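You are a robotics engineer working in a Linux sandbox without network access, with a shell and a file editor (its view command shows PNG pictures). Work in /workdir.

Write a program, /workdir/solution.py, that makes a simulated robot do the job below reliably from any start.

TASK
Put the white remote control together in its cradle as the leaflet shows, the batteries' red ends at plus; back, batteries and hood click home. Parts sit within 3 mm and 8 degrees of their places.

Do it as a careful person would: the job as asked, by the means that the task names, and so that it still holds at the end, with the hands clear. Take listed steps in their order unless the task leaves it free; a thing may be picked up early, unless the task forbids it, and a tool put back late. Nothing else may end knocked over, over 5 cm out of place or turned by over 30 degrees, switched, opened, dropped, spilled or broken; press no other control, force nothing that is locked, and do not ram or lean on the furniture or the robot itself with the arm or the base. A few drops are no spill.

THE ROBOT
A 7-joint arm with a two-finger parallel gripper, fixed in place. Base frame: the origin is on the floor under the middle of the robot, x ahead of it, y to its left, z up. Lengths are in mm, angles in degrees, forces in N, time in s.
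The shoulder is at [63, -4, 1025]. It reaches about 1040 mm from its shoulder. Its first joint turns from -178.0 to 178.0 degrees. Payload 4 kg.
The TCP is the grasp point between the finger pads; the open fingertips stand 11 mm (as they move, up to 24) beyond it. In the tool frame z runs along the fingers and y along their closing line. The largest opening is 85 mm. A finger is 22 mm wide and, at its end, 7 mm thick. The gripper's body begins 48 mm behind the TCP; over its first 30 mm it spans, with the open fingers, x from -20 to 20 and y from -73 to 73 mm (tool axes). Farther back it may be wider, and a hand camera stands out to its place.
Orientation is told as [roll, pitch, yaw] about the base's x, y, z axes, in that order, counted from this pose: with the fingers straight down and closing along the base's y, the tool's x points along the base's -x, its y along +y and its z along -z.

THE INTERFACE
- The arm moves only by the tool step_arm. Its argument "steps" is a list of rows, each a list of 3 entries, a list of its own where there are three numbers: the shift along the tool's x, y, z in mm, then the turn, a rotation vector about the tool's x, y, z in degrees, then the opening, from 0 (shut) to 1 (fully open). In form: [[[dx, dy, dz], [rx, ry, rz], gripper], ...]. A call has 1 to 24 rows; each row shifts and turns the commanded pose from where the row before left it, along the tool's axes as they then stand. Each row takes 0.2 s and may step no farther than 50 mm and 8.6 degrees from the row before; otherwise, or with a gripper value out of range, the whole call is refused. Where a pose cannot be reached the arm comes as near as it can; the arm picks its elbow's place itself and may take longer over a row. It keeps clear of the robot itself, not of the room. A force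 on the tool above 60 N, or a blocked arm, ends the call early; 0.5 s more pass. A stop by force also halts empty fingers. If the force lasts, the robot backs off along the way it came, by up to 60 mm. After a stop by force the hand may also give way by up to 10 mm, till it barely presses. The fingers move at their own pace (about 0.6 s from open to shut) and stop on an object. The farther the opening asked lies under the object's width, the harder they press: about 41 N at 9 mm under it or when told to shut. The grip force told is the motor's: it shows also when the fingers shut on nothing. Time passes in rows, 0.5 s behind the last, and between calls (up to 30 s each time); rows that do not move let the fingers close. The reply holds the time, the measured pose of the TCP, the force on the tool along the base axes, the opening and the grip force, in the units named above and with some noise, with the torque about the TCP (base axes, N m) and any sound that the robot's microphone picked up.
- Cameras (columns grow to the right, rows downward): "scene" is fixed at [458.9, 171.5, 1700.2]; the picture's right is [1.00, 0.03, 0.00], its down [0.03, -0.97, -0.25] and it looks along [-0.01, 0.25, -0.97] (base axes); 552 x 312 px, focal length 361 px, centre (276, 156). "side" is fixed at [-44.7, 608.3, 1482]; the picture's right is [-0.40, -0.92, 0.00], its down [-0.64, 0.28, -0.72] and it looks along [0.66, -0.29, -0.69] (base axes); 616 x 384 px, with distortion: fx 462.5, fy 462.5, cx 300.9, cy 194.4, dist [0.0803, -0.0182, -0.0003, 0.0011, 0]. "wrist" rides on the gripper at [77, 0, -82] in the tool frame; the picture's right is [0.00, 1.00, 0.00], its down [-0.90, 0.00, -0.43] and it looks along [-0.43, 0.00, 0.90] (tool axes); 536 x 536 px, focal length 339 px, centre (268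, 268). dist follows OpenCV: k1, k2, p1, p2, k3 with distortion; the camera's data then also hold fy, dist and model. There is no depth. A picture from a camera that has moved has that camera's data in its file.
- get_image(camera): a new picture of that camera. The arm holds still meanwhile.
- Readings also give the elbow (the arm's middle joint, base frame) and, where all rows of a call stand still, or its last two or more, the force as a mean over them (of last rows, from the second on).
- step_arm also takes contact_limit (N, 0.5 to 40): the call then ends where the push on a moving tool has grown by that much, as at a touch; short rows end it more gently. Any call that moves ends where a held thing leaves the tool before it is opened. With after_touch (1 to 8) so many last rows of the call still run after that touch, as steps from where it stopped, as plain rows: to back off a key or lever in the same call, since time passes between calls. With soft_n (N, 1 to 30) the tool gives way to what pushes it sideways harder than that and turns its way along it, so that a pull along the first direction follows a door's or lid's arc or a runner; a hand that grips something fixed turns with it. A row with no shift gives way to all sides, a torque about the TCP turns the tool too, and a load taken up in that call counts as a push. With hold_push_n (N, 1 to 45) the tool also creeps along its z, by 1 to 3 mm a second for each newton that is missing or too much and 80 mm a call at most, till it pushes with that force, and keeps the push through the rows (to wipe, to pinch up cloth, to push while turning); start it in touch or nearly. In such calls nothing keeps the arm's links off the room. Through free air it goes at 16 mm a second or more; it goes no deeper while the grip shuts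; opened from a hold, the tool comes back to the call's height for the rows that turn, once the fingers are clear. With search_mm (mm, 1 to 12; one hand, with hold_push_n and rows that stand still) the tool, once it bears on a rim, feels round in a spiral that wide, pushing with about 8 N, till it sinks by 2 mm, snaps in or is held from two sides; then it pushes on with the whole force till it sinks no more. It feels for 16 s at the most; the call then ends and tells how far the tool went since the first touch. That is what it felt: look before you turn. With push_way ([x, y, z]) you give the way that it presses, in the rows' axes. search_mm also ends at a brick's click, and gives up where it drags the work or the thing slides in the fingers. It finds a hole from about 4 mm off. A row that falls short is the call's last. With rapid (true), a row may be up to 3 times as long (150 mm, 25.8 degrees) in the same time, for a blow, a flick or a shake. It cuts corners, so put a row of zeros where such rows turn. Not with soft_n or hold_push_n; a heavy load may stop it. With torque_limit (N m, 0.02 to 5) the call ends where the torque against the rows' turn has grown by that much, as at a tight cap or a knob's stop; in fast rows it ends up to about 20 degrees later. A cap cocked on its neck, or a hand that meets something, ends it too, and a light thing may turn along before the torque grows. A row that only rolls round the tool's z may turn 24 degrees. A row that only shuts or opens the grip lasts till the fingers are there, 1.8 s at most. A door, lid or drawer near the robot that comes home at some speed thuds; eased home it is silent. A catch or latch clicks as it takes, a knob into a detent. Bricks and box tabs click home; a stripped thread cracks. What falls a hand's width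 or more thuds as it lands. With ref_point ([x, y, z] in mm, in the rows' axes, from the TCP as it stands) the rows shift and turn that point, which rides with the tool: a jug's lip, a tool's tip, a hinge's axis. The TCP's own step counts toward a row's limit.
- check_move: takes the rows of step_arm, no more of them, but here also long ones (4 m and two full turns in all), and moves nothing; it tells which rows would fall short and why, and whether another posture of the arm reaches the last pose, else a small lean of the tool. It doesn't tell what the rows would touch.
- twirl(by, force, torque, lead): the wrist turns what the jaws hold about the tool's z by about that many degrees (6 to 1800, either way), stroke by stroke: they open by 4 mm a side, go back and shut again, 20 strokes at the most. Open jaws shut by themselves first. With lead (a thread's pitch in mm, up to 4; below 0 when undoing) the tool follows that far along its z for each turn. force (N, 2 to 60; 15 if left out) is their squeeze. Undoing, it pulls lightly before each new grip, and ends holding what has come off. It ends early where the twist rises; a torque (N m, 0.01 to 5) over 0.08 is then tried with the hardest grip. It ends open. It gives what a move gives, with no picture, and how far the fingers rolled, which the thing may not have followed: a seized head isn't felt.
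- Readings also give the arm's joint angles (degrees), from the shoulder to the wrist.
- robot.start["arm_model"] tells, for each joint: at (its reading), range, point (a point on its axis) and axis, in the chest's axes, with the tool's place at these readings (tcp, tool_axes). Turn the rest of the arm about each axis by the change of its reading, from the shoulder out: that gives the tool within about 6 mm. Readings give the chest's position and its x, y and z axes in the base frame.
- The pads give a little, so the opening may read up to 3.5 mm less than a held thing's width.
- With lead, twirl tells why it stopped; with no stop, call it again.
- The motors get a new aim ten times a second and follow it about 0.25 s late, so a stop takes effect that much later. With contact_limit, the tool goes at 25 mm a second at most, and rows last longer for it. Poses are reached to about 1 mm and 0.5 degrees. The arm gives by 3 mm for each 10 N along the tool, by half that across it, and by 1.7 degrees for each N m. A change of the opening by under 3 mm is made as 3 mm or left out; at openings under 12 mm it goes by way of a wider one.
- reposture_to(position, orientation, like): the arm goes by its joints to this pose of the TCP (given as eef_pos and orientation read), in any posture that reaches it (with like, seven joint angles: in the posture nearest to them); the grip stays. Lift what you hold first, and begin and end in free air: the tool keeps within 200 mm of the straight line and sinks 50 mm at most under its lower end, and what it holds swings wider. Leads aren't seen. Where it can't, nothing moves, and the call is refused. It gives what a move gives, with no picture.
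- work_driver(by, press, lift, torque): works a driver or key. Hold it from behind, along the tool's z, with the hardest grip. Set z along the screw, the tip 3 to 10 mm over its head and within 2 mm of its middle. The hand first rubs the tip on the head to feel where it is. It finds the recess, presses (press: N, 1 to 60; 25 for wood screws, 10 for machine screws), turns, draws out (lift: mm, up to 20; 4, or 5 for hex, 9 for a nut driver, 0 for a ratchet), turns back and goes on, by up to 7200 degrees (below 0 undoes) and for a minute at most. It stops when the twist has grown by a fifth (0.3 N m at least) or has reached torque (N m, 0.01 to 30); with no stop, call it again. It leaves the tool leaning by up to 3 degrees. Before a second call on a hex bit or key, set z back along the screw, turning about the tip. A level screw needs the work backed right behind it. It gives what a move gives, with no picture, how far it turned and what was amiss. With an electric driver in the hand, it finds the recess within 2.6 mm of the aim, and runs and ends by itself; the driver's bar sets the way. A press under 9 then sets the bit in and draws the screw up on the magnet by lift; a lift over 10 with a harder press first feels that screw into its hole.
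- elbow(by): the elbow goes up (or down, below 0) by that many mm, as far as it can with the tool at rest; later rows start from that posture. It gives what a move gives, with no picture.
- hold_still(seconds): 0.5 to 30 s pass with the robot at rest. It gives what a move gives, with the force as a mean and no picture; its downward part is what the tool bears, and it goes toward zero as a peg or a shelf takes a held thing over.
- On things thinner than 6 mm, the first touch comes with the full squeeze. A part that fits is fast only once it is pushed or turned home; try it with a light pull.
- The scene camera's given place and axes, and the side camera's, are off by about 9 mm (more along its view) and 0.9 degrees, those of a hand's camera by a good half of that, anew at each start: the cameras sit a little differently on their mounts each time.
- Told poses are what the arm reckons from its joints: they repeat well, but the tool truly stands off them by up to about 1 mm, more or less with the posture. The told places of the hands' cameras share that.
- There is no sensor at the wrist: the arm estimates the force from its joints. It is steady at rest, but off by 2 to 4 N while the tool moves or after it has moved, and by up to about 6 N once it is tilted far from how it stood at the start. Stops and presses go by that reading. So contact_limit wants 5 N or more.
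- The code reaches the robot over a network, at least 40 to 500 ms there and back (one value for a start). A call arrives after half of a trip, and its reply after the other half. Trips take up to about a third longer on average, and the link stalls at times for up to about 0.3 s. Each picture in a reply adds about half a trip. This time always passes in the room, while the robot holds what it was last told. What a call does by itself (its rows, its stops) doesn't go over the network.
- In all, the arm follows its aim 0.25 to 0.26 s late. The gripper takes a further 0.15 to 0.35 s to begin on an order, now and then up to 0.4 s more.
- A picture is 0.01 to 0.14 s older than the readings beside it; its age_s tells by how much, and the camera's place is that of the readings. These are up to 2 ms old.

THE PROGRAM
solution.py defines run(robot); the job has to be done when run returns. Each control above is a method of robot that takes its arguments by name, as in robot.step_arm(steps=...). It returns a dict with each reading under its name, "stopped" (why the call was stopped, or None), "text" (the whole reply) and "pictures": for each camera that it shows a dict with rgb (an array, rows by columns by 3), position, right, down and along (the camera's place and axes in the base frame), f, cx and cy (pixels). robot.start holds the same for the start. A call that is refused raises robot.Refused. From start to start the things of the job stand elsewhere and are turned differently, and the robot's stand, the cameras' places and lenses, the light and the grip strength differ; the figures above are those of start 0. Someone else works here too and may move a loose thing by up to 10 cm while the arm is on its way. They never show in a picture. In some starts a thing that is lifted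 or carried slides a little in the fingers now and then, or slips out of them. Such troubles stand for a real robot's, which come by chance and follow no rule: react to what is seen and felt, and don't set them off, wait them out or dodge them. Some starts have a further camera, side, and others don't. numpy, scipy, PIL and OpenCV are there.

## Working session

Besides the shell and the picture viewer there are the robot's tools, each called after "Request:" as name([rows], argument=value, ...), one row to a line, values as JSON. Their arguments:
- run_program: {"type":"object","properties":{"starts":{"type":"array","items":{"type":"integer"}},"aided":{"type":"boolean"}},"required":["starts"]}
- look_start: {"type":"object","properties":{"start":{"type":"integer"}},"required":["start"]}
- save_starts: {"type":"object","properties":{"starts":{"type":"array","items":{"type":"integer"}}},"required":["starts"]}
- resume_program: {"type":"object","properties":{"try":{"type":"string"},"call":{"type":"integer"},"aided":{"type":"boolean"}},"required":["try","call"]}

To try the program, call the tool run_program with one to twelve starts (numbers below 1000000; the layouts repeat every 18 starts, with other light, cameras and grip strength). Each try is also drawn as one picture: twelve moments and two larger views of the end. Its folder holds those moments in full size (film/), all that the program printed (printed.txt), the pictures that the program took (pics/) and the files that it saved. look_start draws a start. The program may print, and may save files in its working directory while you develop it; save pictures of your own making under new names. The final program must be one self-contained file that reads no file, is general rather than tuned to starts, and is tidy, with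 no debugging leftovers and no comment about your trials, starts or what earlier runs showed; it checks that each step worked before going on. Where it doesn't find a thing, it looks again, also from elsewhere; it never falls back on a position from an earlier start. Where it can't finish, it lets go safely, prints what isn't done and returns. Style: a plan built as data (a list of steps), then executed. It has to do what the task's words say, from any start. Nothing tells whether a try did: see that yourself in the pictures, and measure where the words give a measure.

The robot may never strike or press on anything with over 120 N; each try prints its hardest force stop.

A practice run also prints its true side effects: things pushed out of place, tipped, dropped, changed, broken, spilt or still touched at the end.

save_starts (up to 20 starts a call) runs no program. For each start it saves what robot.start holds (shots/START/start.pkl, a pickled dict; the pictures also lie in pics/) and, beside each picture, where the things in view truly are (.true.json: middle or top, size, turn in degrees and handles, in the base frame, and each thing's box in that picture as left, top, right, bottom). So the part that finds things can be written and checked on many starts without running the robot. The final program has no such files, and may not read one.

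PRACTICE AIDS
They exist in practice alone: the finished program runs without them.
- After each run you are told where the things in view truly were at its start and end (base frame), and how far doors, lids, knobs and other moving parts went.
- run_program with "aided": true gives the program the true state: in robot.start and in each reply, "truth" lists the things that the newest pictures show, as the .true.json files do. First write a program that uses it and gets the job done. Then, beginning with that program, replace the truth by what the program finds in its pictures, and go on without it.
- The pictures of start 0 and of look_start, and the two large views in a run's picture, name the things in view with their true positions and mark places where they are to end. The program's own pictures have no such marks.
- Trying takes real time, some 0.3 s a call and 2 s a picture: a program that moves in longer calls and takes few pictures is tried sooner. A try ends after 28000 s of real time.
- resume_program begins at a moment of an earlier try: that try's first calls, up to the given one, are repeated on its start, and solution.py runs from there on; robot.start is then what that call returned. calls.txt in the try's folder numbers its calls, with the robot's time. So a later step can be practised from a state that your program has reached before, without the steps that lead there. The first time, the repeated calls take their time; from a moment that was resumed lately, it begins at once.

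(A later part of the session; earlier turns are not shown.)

```bash
cd /workdir && ls . src dev && cat dev/build.sh && wc -l src/* && cat src/a_head.py src/b_vision.py
```

```text
.:
dev
pics
runs
shots
solution.py
src
start0

dev:
base.py
base2.py
build.sh
cal13.pkl
cal4.pkl
collect.py
debug.py
e1.py
e2.py
e3.py
e4.py
e5.py
e6.py
e7.py
mont.py
origins.json
resume.py
stats.py
sum.sh
t.py
vis.py
x1.py

src:
a_head.py
b_vision.py
c_arm.py
d_parts.py
e_job.py
#!/bin/bash
cd /workdir; cat src/a_head.py src/b_vision.py src/c_arm.py src/d_parts.py src/e_job.py "$@" > solution.py; python3 -c "import ast;ast.parse(open('solution.py').read())"; wc -l solution.py
   57 src/a_head.py
  290 src/b_vision.py
  139 src/c_arm.py
   62 src/d_parts.py
  405 src/e_job.py
  953 total
"""Puts the remote control together in its cradle.

The wrist camera finds each part by its colours and measures it by its edges: on its stand,
in the fingers and in its seat. Lengths are in mm, angles in degrees, forces in N, and poses
are 4 x 4 matrices in the base frame.
"""
from dataclasses import dataclass, field
from functools import cached_property

import cv2
import numpy as np
from numpy.linalg import inv, norm
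from scipy.ndimage import map_coordinates
from scipy.spatial.transform import Rotation


class Trouble(Exception):
    """A step did not work."""


class Slipped(Trouble):
    """The held part left the fingers."""


class Lost(Trouble):
    """There is no use in trying again."""


# ---------------------------------------------------------------- poses

def frame(x=0.0, y=0.0, z=0.0, yaw=0.0, pitch=0.0, roll=0.0):
    pose = np.eye(4)
    pose[:3, :3] = Rotation.from_euler("xyz", [roll, pitch, yaw], degrees=True).as_matrix()
    pose[:3, 3] = x, y, z
    return pose


def numbers(pose):
    """The arguments of frame() that give this pose."""
    return np.r_[pose[:3, 3], Rotation.from_matrix(pose[:3, :3]).as_euler("xyz", degrees=True)[::-1]]


def rotation_vector(pose):
    return Rotation.from_matrix(pose[:3, :3]).as_rotvec(degrees=True)


def apply(pose, points):
    return np.asarray(points, float) @ pose[:3, :3].T + pose[:3, 3]


def raised(pose, by):
    return frame(z=by) @ pose


def bearing(point):
    return np.degrees(np.arctan2(point[1], point[0]))


# ---------------------------------------------------------------- pictures

def ramp(value, zero, one):
    return np.clip((value - zero) / (one - zero), 0, 1)


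def camera_pose(data):
    left, _, right = np.linalg.svd(np.column_stack([data["right"], data["down"], data["along"]]))
    pose = np.eye(4)
    pose[:3, :3], pose[:3, 3] = left @ right, data["position"]
    return pose


class Picture:
    """A picture with its camera's pose, as told and as corrected."""

    def __init__(self, data, correction=np.eye(4), blockers=()):
        self.rgb = cv2.GaussianBlur(np.float32(data["rgb"]), (0, 0), 0.7)
        self.told = camera_pose(data)
        self.camera = self.told @ correction
        self.focal = data["f"], data.get("fy", data["f"])
        self.centre = data["cx"] - 0.5, data["cy"] - 0.5
        self.radial = np.r_[data.get("dist", []), 0, 0][:2]
        self.free = np.pad(np.ones(np.subtract(self.rgb.shape[:2], 6), np.uint8), 3)
        for corners in blockers:
            outline = np.column_stack(self.pixels(*apply(inv(self.camera), corners).T))
            cv2.fillConvexPoly(self.free, cv2.convexHull(np.int32(outline)), 0)

    def pixels(self, x, y, z):
        """Column and row of points given in the camera's axes."""
        z = np.maximum(z, 1)
        x, y = x / z, y / z
        if self.radial.any():
            square = np.minimum(x * x + y * y, 1.5)
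            bulge = 1 + square * (self.radial[0] + square * self.radial[1])
            x, y = x * bulge, y * bulge
        return x * self.focal[0] + self.centre[0], y * self.focal[1] + self.centre[1]

    def project(self, pose, points):
        """Pixels of points of a thing whose pose is given in the camera's axes."""
        return np.column_stack(self.pixels(*apply(pose, points).T))

    def index(self, column, row):
        height, width = self.free.shape
        return np.int32(np.clip(row + 0.5, 0, height - 1)) * width + np.int32(np.clip(column + 0.5, 0, width - 1))

    @cached_property
    def paints(self):
        """For each colour, how much each pixel has it."""
        red, green, blue = np.moveaxis(self.rgb + 4, 2, 0)
        warm, cool = np.log(red / green), np.log(blue / green)
        wood = ramp(warm, .14, .24) * ramp(warm, .62, .48) * ramp(cool, -.25, -.38) * ramp(cool, -1, -.8)
        weights = wood + 1e-4
        warm, cool = (hue - np.average(hue, weights=weights) for hue in (warm, cool))
        light = green / np.average(green, weights=weights)
        grey = ramp(warm, -.06, -.15) * ramp(warm, -.45, -.33) * ramp(cool, .17, .29) * ramp(cool, .8, .62)
        paints = {"wood": wood,
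                  "white": grey * ramp(light, .5, .8),
                  "black": grey * ramp(light, 1.4, 1.0),
                  "ink": ramp(green / cv2.morphologyEx(green, cv2.MORPH_CLOSE, np.ones((15, 15))), .95, .82),
                  "dot": ramp(red / cv2.morphologyEx(red, cv2.MORPH_OPEN, np.ones((21, 21))), 1.15, 1.45),
                  "green": ramp(warm, -.25, -.45) * ramp(cool, .5, .3),
                  "blue": ramp(cool, .45, .62) * ramp(warm, -.2, -.33),
                  "yellow": ramp(cool, -.3, -.7) * ramp(warm, .45, .25),
                  "red": ramp(warm, .25, .6)}
        return {name: cv2.GaussianBlur(np.float32(paint), (0, 0), 1.0) for name, paint in paints.items()}

    @cached_property
    def contrasts(self):
        """For each colour, a mix of the channels that falls where that colour ends."""
        mixes = {"white": (0, 0, 1), "light": (.4, .3, .3), "black": (-1, 0, 0), "green": (-.5, 1, -.5),
                 "blue": (-.6, 0, .6), "yellow": (0, .4, -.8), "red": (.6, -.87, 0), "ink": (0, -1, 0)}
        return {name: self.rgb @ np.float32(mix) for name, mix in mixes.items()}


# ---------------------------------------------------------------- shapes
# A patch is (colour, weight, points); a weight below 0 asks for anything but that colour.
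# An edge is a function that takes the eye's place in the
# part's axes and gives (colour, points, directions along the edge, directions out of the colour).

def area(x0, x1, y0, y1, z=0.0, step=6.0):
    xs, ys = (np.linspace(a, b, int(np.ceil(abs(b - a) / step)) + 1) for a, b in ((x0, x1), (y0, y1)))
    return np.array([(x, y, z) for x in xs for y in ys])


def border(x0, x1, y, z=0.0, step=7.0):
    points = area(x0, x1, -y, y, z, step)
    return points[np.isin(points[:, 0], (x0, x1)) | (np.abs(points[:, 1]) == y)]


def circle(x, y, radius, z=0.0, count=12):
    turn = (np.arange(count) + 0.25) * 2 * np.pi / count
    return np.column_stack([x + radius * np.cos(turn), y + radius * np.sin(turn), np.full(count, z)])


def flat_edge(colour, points, outward, wall, inverse=False):
    """The edge of a level face. Where its wall faces the eye, the wall's foot stands in for it;
    with a wall of None that stretch is left out."""
    along = np.cross([0, 0, 1], outward)

    def seen(eye):
        facing = ((eye - points) * outward).sum(1) > 0.03 * norm(eye - points, axis=1)
        keep = ~facing | (wall is not None)
        shown = points - np.outer(facing, [0, 0, wall or 0])
        return colour, shown[keep], along[keep], outward[keep] * (-1 if inverse else 1)
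    return seen


def box_edge(colour, x0, x1, y, z=0.0, wall=None, sides="-+LR", corner=3.0, step=3.0, at=0.0):
    """Sides of a rectangle: - and + are its ends, L and R its flanks."""
    stretches = {"-": (area(x0, x0, corner - y, y - corner, z, step), (-1, 0, 0)),
                 "+": (area(x1, x1, corner - y, y - corner, z, step), (1, 0, 0)),
                 "L": (area(x0 + corner, x1 - corner, y, y, z, step), (0, 1, 0)),
                 "R": (area(x0 + corner, x1 - corner, -y, -y, z, step), (0, -1, 0))}
    points = np.vstack([stretches[side][0] for side in sides]) + [0, at, 0]
    outward = np.vstack([np.tile(stretches[side][1], (len(stretches[side][0]), 1)) for side in sides])
    return flat_edge(colour, points, outward, wall)


def round_edge(colour, centres, radius, z=0.0, wall=None, hole=False, count=12):
    points = np.vstack([circle(x, y, radius, z, count) for x, y in centres])
    outward = np.tile(circle(0, 0, -1 if hole else 1, 0, count), (len(centres), 1))
    return flat_edge(colour, points, outward, wall)


def upright_edge(colour, x, y, depth):
    """The two upright edges of a box that the eye sees against what lies behind."""
    def seen(eye):
        corners = np.array([(a, b, 0) for a in (-x, x) for b in (-y, y)])
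        across = np.cross([0, 0, 1], -eye) / (norm(eye[:2]) + 1e-6)
        order = np.argsort(corners @ across)
        drops = np.outer(np.linspace(1.5, depth, 5), [0, 0, -1])
        points = np.vstack([corners[order[0]] + drops, corners[order[-1]] + drops])
        keep = np.full(10, norm(eye[:2]) > 0.25 * eye[2])
        return colour, points[keep], np.tile([0, 0, 1], (10, 1))[keep], np.outer([-1] * 5 + [1] * 5, across)[keep]
    return seen


def rod_flanks(colour, x0, x1, radius):
    """The outline of a stretch of a rod that lies along x."""
    def seen(eye):
        across = np.array([0, eye[2], -eye[1]]) / norm(eye[1:])
        axis = area(x0, x1, 0, 0, step=2.0)
        outward = np.repeat([across, -across], len(axis), axis=0)
        return colour, np.tile(axis, (2, 1)) + radius * outward, np.tile([1, 0, 0], (len(outward), 1)), outward
    return seen


def rod_band(colour, x, radius, way):
    """The visible arc of a ring round that rod; the colour ends towards this way along x."""
    def seen(eye):
        turn = np.arctan2(eye[1], eye[2]) + np.linspace(-0.8, 0.8, 9)
        radial = np.column_stack([0 * turn, np.sin(turn), np.cos(turn)])
        return colour, radial * radius + [x, 0, 0], np.cross([1, 0, 0], radial), np.tile([way, 0, 0], (9, 1))
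    return seen


@dataclass
class Shape:
    patches: list
    edges: list = field(default_factory=list)


# ---------------------------------------------------------------- finding and measuring

def spread(*offsets):
    """Poses for all combinations of these values of x, y, z, yaw, pitch and roll."""
    offsets += (0,) * (6 - len(offsets))
    table = np.stack(np.meshgrid(*map(np.atleast_1d, offsets)), -1).reshape(-1, 6)
    poses = np.tile(np.eye(4), (len(table), 1, 1))
    poses[:, :3, :3] = Rotation.from_euler("xyz", table[:, :2:-1], degrees=True).as_matrix()
    poses[:, :3, 3] = table[:, :3]
    return poses


def span(half, step):
    return np.arange(-(half // step), half // step + 1) * float(step)


def likeness(patches, pictures, poses):
    """How well the colours fit the patches at each of the poses, from 0 to 1."""
    scores = np.ones(len(poses))
    for colour, weight, points in patches:
        total, count = np.zeros((2, len(poses)))
        for picture in pictures:
            local = np.float32(inv(picture.camera)[:3] @ poses)
            places = local[:, :, :3] @ np.float32(points.T) + local[:, :, 3:]
            index = picture.index(*picture.pixels(*np.moveaxis(places, 1, 0)))
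            free, paint = picture.free.ravel()[index], picture.paints[colour].ravel()[index]
            total += ((paint if weight > 0 else 1 - paint) * free).sum(1)
            count += free.sum(1)
        unseen = np.maximum(0.6 * len(points) - count, 0)
        scores *= (0.05 + 0.95 * (total + 0.3 * unseen) / (count + unseen)) ** abs(weight)
    return scores


def search(shape, pictures, places, turns, steps, count=8):
    """The best few of the places, turned in these ways and improved with steps that shrink.
    Gives pairs of likeness and pose, the best first."""
    colour, _, points = shape.patches[0]
    middle = points[np.argsort(norm(points - points.mean(0), axis=1))[:1]]
    poses = np.concatenate([(places @ turn)[likeness([(colour, 1, middle)], pictures, places @ turn) > 0.4]
                            for turn in turns])
    scores = np.concatenate([likeness(shape.patches, pictures, poses[first:first + 4000])
                             for first in range(0, len(poses) + 1, 4000)])
    results = []
    while len(results) < count and scores.max(initial=0) > 0:
        pose = poses[scores.argmax()]
        scores[(norm(poses[:, :3, 3] - pose[:3, 3], axis=1) < 12) & (poses[:, :3, 0] @ pose[:3, 0] > 0.9)] = 0
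        for scale in (1, 1, 0.7, 0.5, 0.35, 0.25):
            near = pose @ spread(*(np.array([0, -1, 1]) * step * scale if step else 0 for step in steps))
            fits = likeness(shape.patches, pictures, near)
            pose = near[fits.argmax()]
        results.append((fits.max(), pose))
    return sorted(results, key=lambda entry: -entry[0])


@dataclass
class Matches:
    """Points on a shape's edges, and where the edges lie in a picture."""
    picture: Picture
    points: np.ndarray
    pixels: np.ndarray
    normals: np.ndarray
    groups: np.ndarray
    sought: int

    def misses(self, pose):
        return ((self.picture.project(pose, self.points) - self.pixels) * self.normals).sum(1)


def match_edges(shape, picture, pose, reach):
    """Looks for the edges within reach (pixels) of where the pose (camera's axes) puts them."""
    offsets = np.arange(-reach - 1, reach + 1.1, 0.5)
    found, sought = [], 0
    for group, edge in enumerate(shape.edges):
        colour, points, along, outward = edge(inv(pose)[:3, 3])
        here = picture.project(pose, points)
        normals = (picture.project(pose, points + 0.1 * along) - here)[:, ::-1] * [1, -1]
        normals /= norm(normals, axis=1, keepdims=True) + 1e-9
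        normals *= np.sign(((picture.project(pose, points + 0.1 * outward) - here) * normals).sum(1))[:, None]
        line = here[:, None] + normals[:, None] * offsets[:, None]
        values = map_coordinates(picture.contrasts[colour], [line[..., 1], line[..., 0]], order=1, mode="nearest")
        fall = values[:, :-2] - values[:, 2:]
        before, peak, after = fall[:, :-2], fall[:, 1:-1], fall[:, 2:]
        merit = np.sqrt(np.abs(peak)) * ((peak >= before) & (peak > after) & (peak > 2.5))
        best = (merit * np.exp(-0.5 * (offsets[2:-2] / reach) ** 2)).argmax(1)
        pick = np.arange(len(points)), best
        shift = 0.25 * (before - after)[pick] / np.minimum((before + after - 2 * peak)[pick], -1e-6)
        free = picture.free.ravel()[picture.index(*here.T)] > 0
        good = free & (merit[pick] > 0)
        pixels = here + normals * (offsets[2:-2][best] + shift)[:, None]
        found.append((points[good], pixels[good], normals[good], np.full(good.sum(), group)))
        sought += free.sum()
    return Matches(picture, *map(np.concatenate, zip(*found)), sought)


def adjust(matches, pose, slack, mount_slack, start):
    """Robust least squares. The unknowns: the pose's change, the camera mount's, how much each
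    edge has swollen by blur, and a small shift for each picture. Gives them and the misses."""
    swellings = len(start) - 12 - 3 * len(matches)
    sigmas = np.r_[slack, mount_slack, [0.3] * swellings, [0.15 * (len(matches) > 1)] * 3 * len(matches)]
    loose = np.flatnonzero(sigmas)

    def misses(values):
        thing, mount = pose @ frame(*values[:6]), frame(*values[6:12])
        shifts = values[12 + swellings:].reshape(-1, 3)
        local = [inv(m.picture.camera @ mount) @ thing + np.pad(shift[:, None], ((0, 1), (3, 0)))
                 for m, shift in zip(matches, shifts)]
        return np.concatenate([m.misses(place) + values[12 + m.groups] for m, place in zip(matches, local)])

    values = start.copy()
    for width in (3, 1.5, 0.8, 0.5, 0.4, 0.4):
        miss = misses(values)
        slopes = np.column_stack([(misses(values + step) - miss) * 1e3 for step in 1e-3 * np.eye(len(values))[loose]])
        weighted = slopes.T / (0.5 ** 2 * (1 + (miss / width) ** 2))
        prior = sigmas[loose] ** -2.0
        values[loose] -= np.linalg.solve(weighted @ slopes + np.diag(prior), weighted @ miss + prior * values[loose])
    return values, misses(values)


def measure(shape, pictures, pose, slack, reaches=(6, 3, 2)):
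    """Fits the pose, within its slack, to the edges. Gives it, and the share of them that fit."""
    values = np.zeros(12 + len(shape.edges) + 3 * len(pictures))
    for reach in reaches:
        matches = [match_edges(shape, p, inv(p.camera) @ pose @ frame(*values[:6]), reach) for p in pictures]
        values, miss = adjust(matches, pose, slack, np.zeros(6), values)
    return pose @ frame(*values[:6]), (np.abs(miss) < 0.8).sum() / max(sum(m.sought for m in matches), 12)
```

```bash
cd /workdir && cat src/c_arm.py src/d_parts.py
```

```text
# ---------------------------------------------------------------- the arm

DOWN = np.diag([-1.0, 1.0, -1.0, 1.0])
OPEN = 85.0
TOUCH = 6.0


def tip_length(gap):
    """How far the fingertips stand beyond the TCP at this opening."""
    return float(np.interp(gap, [0, 10, 20, 32, 39, 48, 60, 72, 85],
                           [23.7, 23.8, 23.6, 22.8, 22.2, 21.0, 18.7, 15.5, 10.9]))


def hand_boxes(gap):
    """Corners, in the tool frame, of boxes that cover the fingers and their links."""
    inner, tip = gap / 2 - 0.2, tip_length(gap)
    boxes = [[(11.5, inner, inner + 7.5, tip), (11.5, inner, inner + 9, tip - 38)],
             [(8, inner + 6, inner + 12, tip - 8), (14, inner + 6, inner + 22, tip - 44)],
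             [(15, inner + 6, inner + 32, tip - 42), (20, 0, 80, -58)]]
    return [np.array([(front * x, side * y, z) for x, *ys, z in box for y in ys for front in (-1, 1)])
            for box in boxes for side in (-1, 1)]


def lowest_tip(tool, gap):
    """The height of the fingertips' lowest corner."""
    return apply(tool, [(x, y, tip_length(gap)) for x in (-11, 11) for y in (-gap / 2, gap / 2)])[:, 2].min()


class Arm:
    """Moves the tool to poses; keeps the commanded pose, to which the rows add, as `aim`."""

    def __init__(self, robot):
        self.robot, self.snapped = robot, False
        self.read(robot.start)
        self.aim, self.opening = self.pose.copy(), min(self.gap, OPEN)
        model = robot.start["arm_model"]
        joints = np.array(model["point"])
        self.shoulder = np.add(robot.start["chest position"], [*joints[0, :2], joints[1, 2]])
        self.reach = norm(joints[3] - joints[1]) + norm(joints[5] - joints[3]) - 10
        self.hand = norm(joints[5] - model["tcp"])

    def read(self, reply):
        self.pose = frame(*reply["eef_pos"], *reply["orientation"][::-1]) @ DOWN
        self.force = np.array(reply["force"], float)
        self.gap, self.stopped, self.text = reply["finger_gap"], reply["stopped"], reply["text"]
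        self.snapped |= "heard: snap" in self.text

    def wrist_turn(self, pose):
        """The last joint's angle from its stop, roughly."""
        return (numbers(pose @ DOWN)[3] - bearing(pose[:3, 3] - self.shoulder)) % 360

    def reaches(self, pose):
        stretch = norm(apply(pose, [0, 0, -self.hand]) - self.shoulder)
        return 250 < stretch < self.reach and 20 < self.wrist_turn(pose) < 340

    def way(self, goal, stride):
        """Poses from the aim to the goal, turning the way that keeps the wrist off its stop."""
        start, end = numbers(self.aim @ DOWN), numbers(goal @ DOWN)
        swing = bearing(end - np.r_[self.shoulder, 0, 0, 0]) - bearing(start - np.r_[self.shoulder, 0, 0, 0])
        end[3] = start[3] + self.wrist_turn(goal) - self.wrist_turn(self.aim) + (swing + 180) % 360 - 180
        count = int(np.ceil(max(norm((end - start)[:3]) / stride, np.abs(end - start)[3:].sum() / 8.4, 1)))
        return [frame(*(start + (end - start) * k / count)) @ DOWN for k in range(1, count + 1)]

    def move(self, *goals, stride=40.0, pressing=False, **options):
        """Goes through the goals in turn; tells whether it got to the last one unstopped."""
        rows = []
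        for goal in goals:
            for pose in self.way(goal, stride):
                step = inv(self.aim) @ pose
                rows.append([step[:3, 3].tolist(), rotation_vector(step).tolist(), self.opening / OPEN])
                self.aim = pose
        for first in range(0, len(rows), 24):
            self.read(self.robot.step_arm(steps=rows[first:first + 24], **options))
            if self.stopped:
                break
        if self.stopped and "as much as was asked" in self.stopped:
            self.aim[2, 3] = self.pose[2, 3]
        elif self.stopped or "out of reach" in self.text:
            self.aim = self.pose.copy()
            if "left the tool" in self.text:
                raise Slipped("the part slipped out of the fingers")
            raise Trouble("the arm did not get there: " + (self.stopped or "out of reach"))
        elif not pressing and abs(self.force[2]) < TOUCH:
            error = numbers(inv(self.aim) @ self.pose)
            self.aim = self.aim @ frame(*error * [0.3, 0.3, 0.3, 0.1, 0.1, 0.1])
        return not self.stopped

    def travel(self, goal, height, stride=40.0):
        """Rises until the TCP is at this height, crosses over and comes down to the goal."""
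        if self.aim[2, 3] < height - 1:
            self.move(raised(self.aim, height - self.aim[2, 3]), stride=stride)
        over = raised(goal, max(0.0, height - goal[2, 3]))
        self.move(over, stride=stride)
        if over[2, 3] > goal[2, 3]:
            self.move(goal, stride=stride)

    def land(self, goal, probes, within):
        """Comes down on the goal again and again until the probes (tool frame) are that near."""
        twist = np.eye(4)
        for attempt in range(14):
            self.move(raised(goal, 2.0) @ twist, goal, stride=10)
            miss = apply(self.pose, probes) - apply(goal, probes)
            if np.abs(miss).max() < within + 0.015 * attempt:
                return
            turn = numbers(inv(self.pose) @ goal)[3:]
            twist = frame(0, 0, 0, *np.where(np.abs(turn) > 0.15, 0.9 * np.sign(turn), 0))

    def lower(self, by):
        """Feels its way down by that much at most; tells whether it touched."""
        stopped = not self.move(raised(self.aim, -by), stride=1.2, pressing=True, contact_limit=TOUCH)
        if self.pose[2, 3] - self.aim[2, 3] > 1.6:
            self.move(raised(self.aim, self.pose[2, 3] - self.aim[2, 3]), pressing=True)
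            return True
        return stopped

    def push(self, force):
        """Presses down step by step until a snap is heard or this force is reached, giving way
        to what pushes it aside, and eases off. Tells whether it snapped."""
        start, bias = self.aim.copy(), self.force.copy()
        for _ in range(20):
            last = self.snapped or self.force[2] - bias[2] > force
            aside = np.clip(0.15 * (self.force - bias)[:2], -1, 1)
            self.move(frame(*aside, -2) @ self.aim, pressing=True)
            if last:
                break
        self.move(raised(start, self.pose[2, 3] - start[2, 3]), stride=8, pressing=True)
        return self.snapped

    def stay(self, rows):
        self.read(self.robot.step_arm(steps=[[[0, 0, 0], [0, 0, 0], self.opening / OPEN]] * rows))
        if "left the tool" in self.text:
            raise Slipped("the part slipped out of the fingers")

    def grip(self, opening):
        self.opening = float(np.clip(opening, 0, OPEN))
        self.stay(1)



# ---------------------------------------------------------------- the parts
# Each has x along its length and z up, with z = 0 on its top face (the shell: on its floor;
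# a battery: on its axis). The fingers close along y.

KEYS = [(x, y) for x in (-21, -7, 7, 23) for y in (-12.5, 0, 12.5) if (x, y) != (23, 0)]
KEY_HOLES = [(x + 47, y) for x, y in KEYS]


def spots(centres, z=0.0):
    return np.array([(x, y, z) for x, y in centres])


def plus_mark(y):
    return [box_edge("ink", -43, -36.9, 0.68, -7.5, 0, "LR", 0.7, 5, y),
            box_edge("ink", -40.65, -39.25, 3, -7.5, 0, "-+", 0.7, 5, y)]


BOARD = Shape([("wood", 1, np.vstack([border(-243, 243, 123, step=30), area(-200, 200, -10, 10, step=50)])),
               ("wood", -1, border(-257, 257, 137, step=30))])
SHELL = Shape([("white", 1, area(-76, -24, -14, 14, step=13)), ("white", 1, area(19, 61, -6, 6, step=14)),
               ("white", 1, border(-84, 84, 22, 5, 10)), ("white", -1, border(-90, 90, 28, 5, 10)),
               ("white", -1, circle(-5, 0, 9)), ("white", -.3, spots(KEY_HOLES))],
              [round_edge("light", KEY_HOLES, 4.05, hole=True),
               round_edge("light", [(-5, 0)], 13.2, hole=True, count=36),
               box_edge("white", -86, 86, 24, 7, sides="-LR", corner=6, step=5)])
RIM = Shape([("white", 1, border(-85, 85, 23, step=10)), ("white", -1, border(-90, 90, 28, step=10))],
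            [box_edge("white", -86, 86, 24, sides="-LR", corner=6, step=2.5),
             *(box_edge("white", -86, 86, 2.5, sides="+", corner=0, step=1, at=y) for y in (-16, 16))])
ROCKER = Shape([("blue", 1, np.vstack([circle(0, 0, 0, count=1), circle(0, 0, 14.5, count=20)])),
                ("blue", -1, circle(0, 0, 18, -1, 20))],
               [round_edge("blue", [(0, 0)], 15.95, wall=2.4, count=48)])
MAT = Shape([("black", 1, np.vstack([border(-28, 28, 17.5), area(-14, 14, -6, 6, step=14)])),
             ("black", -.4, border(-32, 32, 21.5, -1)), ("red", .15, spots([(23, -12.5)])),
             ("dot", .7, spots(KEYS)), ("dot", -.5, area(-14, 14, -12.5, 12.5, step=14))],
            [round_edge("black", KEYS, 2.82, wall=0, hole=True, count=8)])
CIRCUIT = Shape([("green", 1.5, np.vstack([border(-49, 49, 17.5), spots([(-12, 0)])])),
                 ("green", -1.5, border(-54, 54, 22, -1)),
                 ("green", -.4, np.vstack([spots([(-13.7, -15), (-13.7, 15)]), spots([(-36, 5), (49, 0)], 3)]))],
                [box_edge("green", -51.2, 51.1, 19.4, wall=1.4, corner=2),
                 round_edge("green", [(-13.7, -15), (-13.7, 15)], 2.5, wall=1.4, hole=True)])
WINDOW = Shape([("red", 1, np.vstack([area(-11, 11, 0, 0, z, 3) for z in (-0.5, -3)])),
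                ("red", -2, border(-15.5, 15.5, 6, 0, 4))],
               [box_edge("red", -12.8, 12.8, 1.15, sides="LR", corner=1.5, step=1.5),
                box_edge("red", -12.8, 12.8, 1.15, sides="-+", corner=0.6, step=0.3),
                upright_edge("red", 12.8, 1.15, 6)])
BACK = Shape([("white", 2, area(-28, 84, -22, 22, step=16)), ("white", 1, border(-84, -40, 22, -9.2)),
              ("white", -2, border(-90, 90, 29, -6, 9)),
              ("white", -.25, spots([(-40, -16.2), (-40, 17)], -7.5))],
             [box_edge("white", -32.8, 86.2, 24.1, sides="+LR", corner=6, step=4),
              box_edge("white", -86.1, -32.8, 24.2, -9.2, sides="-LR", corner=6, step=4),
              *plus_mark(-16.15), *plus_mark(17.05)])
BATTERY = Shape([("yellow", 1, area(-19, 9, -3, 3, 2, 3)), ("red", .5, area(13.5, 18.5, -2.5, 2.5, 2, 2.5)),
                 ("yellow", -2, border(-25, 14, 7.5, 0, 5))],
                [rod_flanks("yellow", -19, 9, 4.85), rod_flanks("red", 13, 19, 5),
                 rod_band("red", 11.2, 5.25, -1), rod_band("yellow", -20.9, 5.25, -1), rod_band("red", 20.5, 5.25, 1)])
HOOD = Shape([("white", 3, area(-23, 24, -22, 22, step=8)), ("white", -3, border(-31, 31, 29, -3)),
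              ("ink", -1, area(-20, 6, -8, 8, step=4)), ("ink", .3, area(12, 21, -8, 8, step=3))],
             [box_edge("white", -25.65, 25.7, 24, corner=6),
              *(box_edge("ink", x - 0.57, x + 0.57, 9.5, wall=0, sides="-+", corner=1.5)
                for x in (12.05, 15.05, 18.05, 21.05))])
```

```bash
cd /workdir && cat src/e_job.py
```

```text
# ---------------------------------------------------------------- the plan
# Places are in the site's frame: on the board's top under the middle of the shell,
# x towards the window end, y towards the leaflet.

FLOOR, RIM_HEIGHT = 13.6, 20.6
BOARD_MIDDLE = (0, -45, 10)
TABLE_HEIGHT = 775.0
FIRM = 48.0


@dataclass
class Part:
    name: str
    shape: Shape
    length: float
    width: float
    rest: float             # its height on its stand
    depth: float            # how far below it the fingertips go
    squeeze: float          # how far under its width the fingers are told to shut
    hold: float = 0.0       # where along it they take it
    lean: float = 0.0       # the pitch with which they take it; it goes into its seat tilted back by as much
    symmetry: float = 360   # the turn after which it looks the same
    rolls: bool = False


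@dataclass
class Step:
    part: Part
    seat: tuple             # x, y, z, yaw
    carry: float            # its height on the way
    entry: float            # its height just before it can meet the seat
    tips: float = 0.0       # the fingertips stay above this until then
    inside: float = None    # lowered, it must get below this; without, it is let go at the entry
    press: str = None       # "held" in the fingers, or let go and with their "tips"


CELL = Part("battery", BATTERY, 44, 10.4, rest=11.2, depth=3.8, squeeze=6, rolls=True)
PLAN = [
    Step(Part("rocker", ROCKER, 32, 32, rest=14.35, depth=3.5, squeeze=4, symmetry=0),
         seat=(-5, 0, 16, -90), carry=36, entry=21.5, inside=18.6),
    Step(Part("key mat", MAT, 60, 39, rest=14.4, depth=3.5, squeeze=4),
         seat=(47, 0, 16.3, 0), carry=36, entry=22, tips=21.2),
    Step(Part("circuit board", CIRCUIT, 102, 39, rest=13.4, depth=3.9, squeeze=5, hold=30, lean=4),
         seat=(25.7, 0, 17.8, 0), carry=36, entry=26, inside=24.5),
    Step(Part("window", WINDOW, 25.6, 2.4, rest=19.6, depth=3.8, squeeze=2.4, symmetry=180),
         seat=(82.3, 0, 25.7, -90), carry=44, entry=33.8, inside=28),
    Step(Part("back", BACK, 172, 48, rest=20.1, depth=7, squeeze=9, hold=10),
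         seat=(0, 0, 31.1, 0), carry=47, entry=38, inside=33.2, press="held"),
    Step(CELL, seat=(-57.5, -7.1, 24, 0), carry=45, entry=31.5, press="tips"),
    Step(CELL, seat=(-57.5, 7.1, 24, 0), carry=45, entry=31.5, tips=29.3, press="tips"),
    Step(Part("hood", HOOD, 51.4, 48, rest=14.25, depth=5.7, squeeze=9),
         seat=(-60.4, 0, 31.4, 0), carry=48, entry=38, inside=33.6, press="held"),
]
CALIBRATION_VIEWS = [((25, 0, FLOOR), -90, 10, 220), ((25, 0, FLOOR), -180, 0, 170),
                     ((-35, 0, FLOOR), -90, 0, 160), ((75, 0, FLOOR), -90, 0, 160),
                     ((25, 0, FLOOR), 0, 22, 160), ((25, 0, FLOOR), 0, -12, 175), ((25, 0, FLOOR), 0, 0, 150)]
LEANS = sorted(((pitch, roll) for pitch in span(30, 5) for roll in span(30, 5)), key=lambda lean: np.hypot(*lean))


# ---------------------------------------------------------------- the job

def note(*a):
    pass


class Job:
    def __init__(self, robot):
        self.robot, self.arm = robot, Arm(robot)
        self.mounts = [inv(self.arm.pose) @ camera_pose(robot.start["pictures"]["wrist"])]
        self.correction = np.eye(4)
        self.site = self.overview = self.grasp = self.origin = None
        self.done = []

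    # ------------------------------------------------------------ looking

    @property
    def mount(self):
        """The wrist camera's pose on the tool, as told."""
        first = self.mounts[0]
        return first @ frame(*np.median([numbers(inv(first) @ mount) for mount in self.mounts], axis=0))

    def picture(self):
        self.arm.stay(2)
        data = self.robot.get_image(camera="wrist")["pictures"]["wrist"]
        self.mounts.append(inv(self.arm.pose) @ camera_pose(data))
        tool = camera_pose(data) @ inv(self.mount)
        return Picture(data, self.correction, [apply(tool, box) for box in hand_boxes(self.arm.gap)])

    def look(self, spot, yaw, pitch=0, distance=140):
        """A picture of a spot on the site, with the hand open and leaning as far as its reach asks."""
        for more, roll in LEANS:
            tool = self.site @ frame(*spot, yaw, pitch + more, roll) @ DOWN
            camera = tool @ self.mount
            tool[:3, 3] -= apply(camera, [0, -0.15 * distance, distance]) - tool[:3, 3]
            if self.arm.reaches(tool) and tool[2, 3] > self.site[2, 3] + 60:
                self.arm.opening = OPEN
                self.arm.travel(tool, self.site[2, 3] + 70)
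                return self.picture()
        raise Trouble("a view is out of reach")

    def survey(self):
        self.overview = self.look(BOARD_MIDDLE, -90, 15, 350)

    def height(self, pose):
        return pose[2, 3] - self.site[2, 3]

    # ------------------------------------------------------------ getting to know the site

    def find_site(self):
        for camera in sorted(set(self.robot.start["pictures"]) - {"wrist"}):
            picture = Picture(self.robot.get_image(camera=camera)["pictures"][camera])
            boards = search(BOARD, [picture], spread(span(900, 16) + 200, span(900, 16), TABLE_HEIGHT),
                            spread(0, 0, 0, np.arange(0, 180, 6)), (12, 12, 25, 4))
            for _, board in boards[:2]:
                facing = board[:2, 1] @ board[:2, 3] > 0
                self.site = board @ frame(yaw=0 if facing else 180) @ frame(y=-BOARD_MIDDLE[1])
                self.survey()
                shells = search(SHELL, [self.overview], self.site @ spread(span(120, 4), span(120, 4), FLOOR),
                                spread(0, 0, 0, np.arange(0, 360, 5)), (3, 3, 12, 3), 4)
                for _, shell in shells:
                    shell, quality = measure(SHELL, [self.overview], shell, (4, 4, 15, 2, 0.1, 0.1))
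                    if quality > 0.7:
                        self.site = frame(*numbers(shell)[:4]) @ frame(z=-FLOOR)
                        return
        raise Trouble("the shell in its cradle was not found")

    def calibrate(self):
        """Works out the shell's pose and how the wrist camera truly sits, from several views and a touch."""
        shell, matches = self.site @ frame(z=FLOOR), []
        for view in CALIBRATION_VIEWS:
            picture = self.look(*view)
            places = shell @ spread(span(21, 3), span(21, 3), span(8, 8))
            for _, pose in search(SHELL, [picture], places, [np.eye(4)], (2, 2, 5, 1), 1):
                pose, quality = measure(SHELL, [picture], pose, (3, 3, 6, 1.5, 1, 1))
                if quality > 0.7:
                    matches.append(match_edges(SHELL, picture, inv(picture.camera) @ pose, 2))
        if len(matches) < 5:
            raise Trouble("the shell was not seen well enough")
        for touched in (False, True):
            values = np.zeros(12 + len(SHELL.edges) + 3 * len(matches))
            shell = self.site @ frame(z=FLOOR)
            for _ in range(2):
                values, miss = adjust(matches, shell, (20, 20, 0.15 if touched else 20, 2, 0, 0),
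                                      (10, 10, 15, 1, 1, 1), values)
            self.site = shell @ frame(*values[:6]) @ frame(z=-FLOOR)
            note("cal", len(matches), numbers(self.site)[:4], values[6:12], np.mean(np.abs(miss) < 0.8), np.abs(values[15:]).max())
            if np.mean(np.abs(miss) < 0.8) < 0.85:
                raise Trouble("the views of the shell disagree")
            if not touched:
                self.site = raised(self.site, self.touch((-45, 0), FLOOR + 5, 10) - FLOOR)
                self.arm.move(raised(self.arm.aim, 50))
        self.correction = self.correction @ frame(*values[6:12])

    def follow_shell(self):
        """The shell has some play in its cradle; this keeps the site with it."""
        closed = [step for step in self.done if step.part.shape is BACK]
        shape, height = (BACK, closed[0].seat[2]) if closed else (RIM, RIM_HEIGHT)
        picture = self.look((0, 0, height), -90, 0, 170)
        pose, quality = measure(shape, [picture], raised(self.site, height), (1, 1, 0.1, 0.5, 0, 0))
        note("follow", numbers(inv(raised(self.site, height)) @ pose)[:4], quality)
        if quality > 0.6:
            self.site = raised(pose, self.site[2, 3] - pose[2, 3])

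    def touch(self, spot, height, by):
        """Feels down with shut fingers from this height; gives the height of what they meet."""
        self.arm.opening = 0
        tool = self.site @ frame(*spot, height + tip_length(0)) @ DOWN
        self.arm.travel(raised(tool, 8), self.site[2, 3] + 70)
        self.arm.land(tool, [(0, 0, 0)], 0.4)
        if not self.arm.lower(by + 6) and not self.arm.snapped:
            raise Trouble("the fingers felt nothing where they should")
        return self.height(self.arm.pose) - tip_length(0)

    # ------------------------------------------------------------ finding a part

    def candidates(self, step):
        part = step.part
        turns = step.seat[3] + (span(part.symmetry / 2, 6) if part.symmetry else 0)
        places = self.site @ spread(span(255, 3), span(135, 3) + BOARD_MIDDLE[1], part.rest)
        found = search(part.shape, [self.overview], places, spread(0, 0, 0, turns),
                       (2, 2, 3, 3 * bool(part.symmetry)))
        taken = [apply(self.site, done.seat[:3]) for done in self.done if done.part is part]
        found = [(score, pose) for score, pose in found
                 if all(norm((pose[:3, 3] - seat)[:2]) > 8 for seat in taken)]
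        note("cand", *[f"{s:.2f}@{np.round(numbers(inv(self.site) @ p)[:4])}" for s, p in found[:3]])
        return [pose for score, pose in found if score > 0.6 * found[0][0]][:3]

    def inspect(self, part, guess, way=(0, 0, 1)):
        """Measures a part from two sides; it may be far off the guess along this way.
        Gives its pose, or None if it is not there."""
        x, y, z, yaw = numbers(inv(self.site) @ guess)[:4]
        yaws = (0, -90) if abs(yaw + 90) < 45 else (-90, 0)
        pictures = [self.look((x, y, z), turn, 0, max(140, part.length)) for turn in yaws]
        spin = bool(part.symmetry)
        slack = (3, 3, 3, 4 * spin, 2, 2 * (not part.rolls))
        places = np.concatenate([frame(*np.multiply(way, (height - z) / way[2])) @ guess
                                 @ spread(span(9, 3), span(9, 3)) for height in np.arange(2, 44, 3)])
        starts = search(part.shape, pictures, places, spread(0, 0, 0, span(8 * spin, 4)), (2, 2, 2, 2 * spin), 1)
        fits = [measure(part.shape, pictures, start, slack) for start in [guess] + [pose for _, pose in starts]]
        pose, quality = max(fits, key=lambda fit: fit[1])
        score = likeness(part.shape.patches, pictures, pose[None])[0]
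        note("seen", numbers(inv(self.site) @ pose), *[f"q{f[1]:.2f}" for f in fits], f"s{score:.2f}")
        return pose if quality > 0.55 and score > 0.25 else None

    def locate(self, step, guess):
        pose = None if guess is None else self.inspect(step.part, guess)
        if pose is not None:
            return pose
        for attempt in range(2):
            self.survey()
            for guess in self.candidates(step):
                pose = self.inspect(step.part, guess, (guess - self.overview.camera)[:3, 3])
                if pose is not None:
                    return pose
        raise Lost("it was not found")

    # ------------------------------------------------------------ taking and holding

    def grasp_for(self, step, pose):
        """The most upright tool pose within reach that takes the part."""
        part = step.part
        for lean in sorted(span(24, 1), key=abs):
            leans = [(lean, 0), (0, lean)] if part.rolls else [(part.lean + lean, 0)]
            for pitch, roll in leans:
                depth = part.depth - 0.45 * 11 * abs(np.sin(np.radians(pitch)))
                tool = pose @ frame(part.hold, 0, -depth, 0, pitch, roll) @ DOWN @ frame(z=-tip_length(part.width))
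                if self.arm.reaches(tool) and self.arm.reaches(raised(tool, step.carry - part.rest)):
                    note("lean", pitch, roll) if lean else 0
                    return tool, pose @ frame(roll=roll)
        raise Lost("it lies out of reach")

    def take(self, step, pose):
        arm, part = self.arm, step.part
        tool, pose = self.grasp_for(step, pose)
        lift = max(step.carry - self.height(pose), 12)
        arm.opening = part.width + 10
        arm.travel(raised(tool, part.depth + 8), tool[2, 3] + lift)
        if arm.lower(part.depth + 6):
            raise Trouble("the fingers met something on their way down")
        arm.land(tool, [(0, 0, 20)], 0.22)
        arm.grip(part.width - part.squeeze)
        note("grip", numbers(inv(tool @ DOWN) @ arm.pose @ DOWN), arm.gap)
        if abs(arm.gap - part.width) > 1.5:
            raise Trouble("the fingers did not close on it")
        x, _, z, _, pitch, _ = numbers(inv(arm.pose @ DOWN) @ pose)
        self.grasp, self.origin, arm.snapped = DOWN @ frame(x, 0, z, 0, pitch), pose, False
        arm.move(raised(arm.aim, lift), stride=12)

    def check_grasp(self, part):
        """Measures how the part lies in the fingers; gives how far it has moved there."""
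        picture = self.picture()
        if abs(self.arm.gap - part.width) > 1.5:
            raise Slipped("the part slipped out of the fingers")
        tool = picture.told @ inv(self.mount)
        if part.width < 5:
            return 0
        slack = (2, 0.2, 0.5, 0.3 * bool(part.symmetry), 1.0, 0.2 * (not part.rolls))
        fits = [measure(part.shape, [picture], tool @ self.grasp @ frame(x), slack) for x in (0, -4, 4)]
        pose, quality = max(fits, key=lambda fit: fit[1] - 0.01 * norm((inv(tool @ self.grasp) @ fit[0])[:3, 3]))
        change = inv(tool @ self.grasp) @ pose
        note("held", numbers(change), *[f"q{f[1]:.2f}" for f in fits])
        if quality > 0.5:
            self.grasp = self.grasp @ change
        return norm(apply(change, self.ends(part)) - self.ends(part), axis=1).max()

    @staticmethod
    def ends(part):
        return np.array([(-part.length / 2, 0, 0), (part.length / 2, 0, 0)])

    # ------------------------------------------------------------ fitting

    def tool_over(self, step, height, shift=(0, 0)):
        x, y, _, yaw = step.seat
        tool = self.site @ frame(x, y, height, yaw) @ frame(*shift, pitch=-step.part.lean) @ inv(self.grasp)
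        return raised(tool, max(0, step.tips + self.site[2, 3] - lowest_tip(tool, step.part.width)))

    def line_up(self, step, shift):
        for _ in range(4):
            self.arm.land(self.tool_over(step, step.entry, shift), apply(self.grasp, self.ends(step.part) * [0.6, 0, 0]), 0.22)
            if self.check_grasp(step.part) < 0.5:
                return

    def insert(self, step):
        arm, part = self.arm, step.part
        self.check_grasp(part)
        arm.move(self.tool_over(step, step.carry), stride=20)
        self.check_grasp(part)
        for shift in ((0, 0), (0, 0.6), (0, -0.6), (0.8, 0), (-0.8, 0), (0, 1.2), (0, -1.2)):
            self.line_up(step, shift)
            note("over", numbers(inv(self.site @ frame(*step.seat)) @ arm.pose @ self.grasp))
            if step.inside is None:
                return
            touched = arm.lower(self.height(arm.pose @ self.grasp) - step.seat[2] + 4)
            note("down", touched, numbers(inv(self.site @ frame(*step.seat)) @ arm.pose @ self.grasp))
            if self.height(arm.pose @ self.grasp) < step.inside:
                return
            arm.move(raised(arm.aim, step.entry - self.height(arm.pose @ self.grasp)), stride=5)
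        raise Trouble("it does not go into its seat")

    def let_go(self, part):
        self.arm.grip(part.width + (6 if part.width < 45 else 10) + 5 * (part.width < 5))
        self.grasp = None
        self.arm.move(raised(self.arm.aim, 30), stride=12)

    def nudge(self, step, pose):
        """Drags a part that rests on top of its seat into it, under the shut fingertips."""
        arm = self.arm
        x, y, z, yaw = numbers(inv(self.site) @ pose)[:4]
        self.touch((x, y), z + 7, 11)
        start = raised(arm.aim, -2)
        turn = (step.seat[3] - yaw + 180) % 360 - 180
        shift = self.site[:3, :2] @ np.subtract(step.seat[:2], (x, y))
        goal = frame(*1.2 * shift) @ start @ frame(yaw=-turn)
        rounds = [frame(*offset) @ goal for offset in circle(0, 0, 1.2, count=8)]
        arm.move(start, goal, *rounds, goal, stride=0.6, pressing=True)
        note("nudged", arm.force, numbers(inv(self.site) @ arm.pose @ DOWN))
        arm.move(raised(arm.aim, 30))

    def centre(self, step):
        """Shuts the fingers just over the rim, which pushes a part that caught on it to the middle."""
        arm, width = self.arm, step.part.width
        arm.opening = width + 14
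        tool = self.site @ frame(*step.seat[:2], RIM_HEIGHT + 0.4 + tip_length(width), step.seat[3]) @ DOWN
        arm.travel(raised(tool, 10), self.site[2, 3] + 70)
        if not arm.lower(9):
            arm.land(tool, [(0, 0, 20)], 0.3)
            arm.grip(width + 0.5)
            arm.grip(width + 6)
        arm.move(raised(arm.aim, 30))

    def misfit(self, step, pose):
        """How far the part's corners are from where they belong."""
        part = step.part
        corners = np.array([(x * part.length / 2, y * part.width / 2, 0) for x in (-1, 1) for y in (-1, 1)])
        return apply(inv(self.site @ frame(*step.seat)) @ pose, corners) - corners

    def transfer(self, step, pose):
        self.take(step, pose)
        self.insert(step)
        if step.press == "held":
            note("snap", self.arm.push(FIRM), numbers(inv(self.site @ frame(*step.seat)) @ self.arm.pose @ self.grasp))
        self.let_go(step.part)

    def press_home(self, step, pose):
        x, y, z = numbers(inv(self.site) @ pose)[:3]
        note("touch", self.touch((x + step.part.hold, y), z + 9, 12))
        note("snap", self.arm.push(FIRM), self.height(self.arm.pose) - tip_length(0))
        self.arm.move(raised(self.arm.aim, 30))

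    def fit(self, step):
        """Looks at the part and does what is still to be done with it, until it sits."""
        guess, self.arm.snapped = None, False
        self.follow_shell()
        for _ in range(10):
            try:
                pose = self.locate(step, guess)
                guess = self.site @ frame(*step.seat)
                misfit = self.misfit(step, pose)
                aside, above = np.abs(misfit[:, :2]).max(), misfit[:, 2].max()
                if aside < 2.5 and above < 2.5 and (self.arm.snapped or not step.press):
                    return
                if step.press and aside < 2.5 and above < (8 if step.press == "tips" else 3):
                    self.press_home(step, pose)
                elif step.part.width == 39 and aside < 6:
                    if step.seat[2] + above > RIM_HEIGHT + 1.5 and np.abs(misfit[:, 1]).max() > 1.2:
                        self.centre(step)
                    else:
                        self.nudge(step, pose)
                else:
                    self.transfer(step, pose)
            except Lost:
                raise
            except Trouble as trouble:
                print(f"{step.part.name}: {trouble}; looking again")
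                note("TROUBLE", trouble)
                if isinstance(trouble, Slipped):
                    self.grasp = None
                self.withdraw()
                guess = None
        raise Lost("it does not sit in its place")

    def withdraw(self):
        """Puts back what the fingers hold, and lifts them clear."""
        arm = self.arm
        if self.grasp is not None:
            arm.travel(raised(self.origin @ inv(self.grasp), 4), self.site[2, 3] + 75, stride=20)
            arm.lower(12)
            self.grasp = None
        arm.grip(arm.gap + 8)
        arm.move(raised(arm.aim, 40), stride=15)


def run(robot):
    job = Job(robot)
    try:
        job.find_site()
        job.calibrate()
        for step in PLAN:
            note("==", step.part.name)
            job.fit(step)
            job.done.append(step)
        print("The remote control is put together.")
    except (Trouble, robot.Refused) as trouble:
        print(f"Stopped: {trouble}. Not done:", ", ".join(step.part.name for step in PLAN[len(job.done):]))
    job.withdraw()
```

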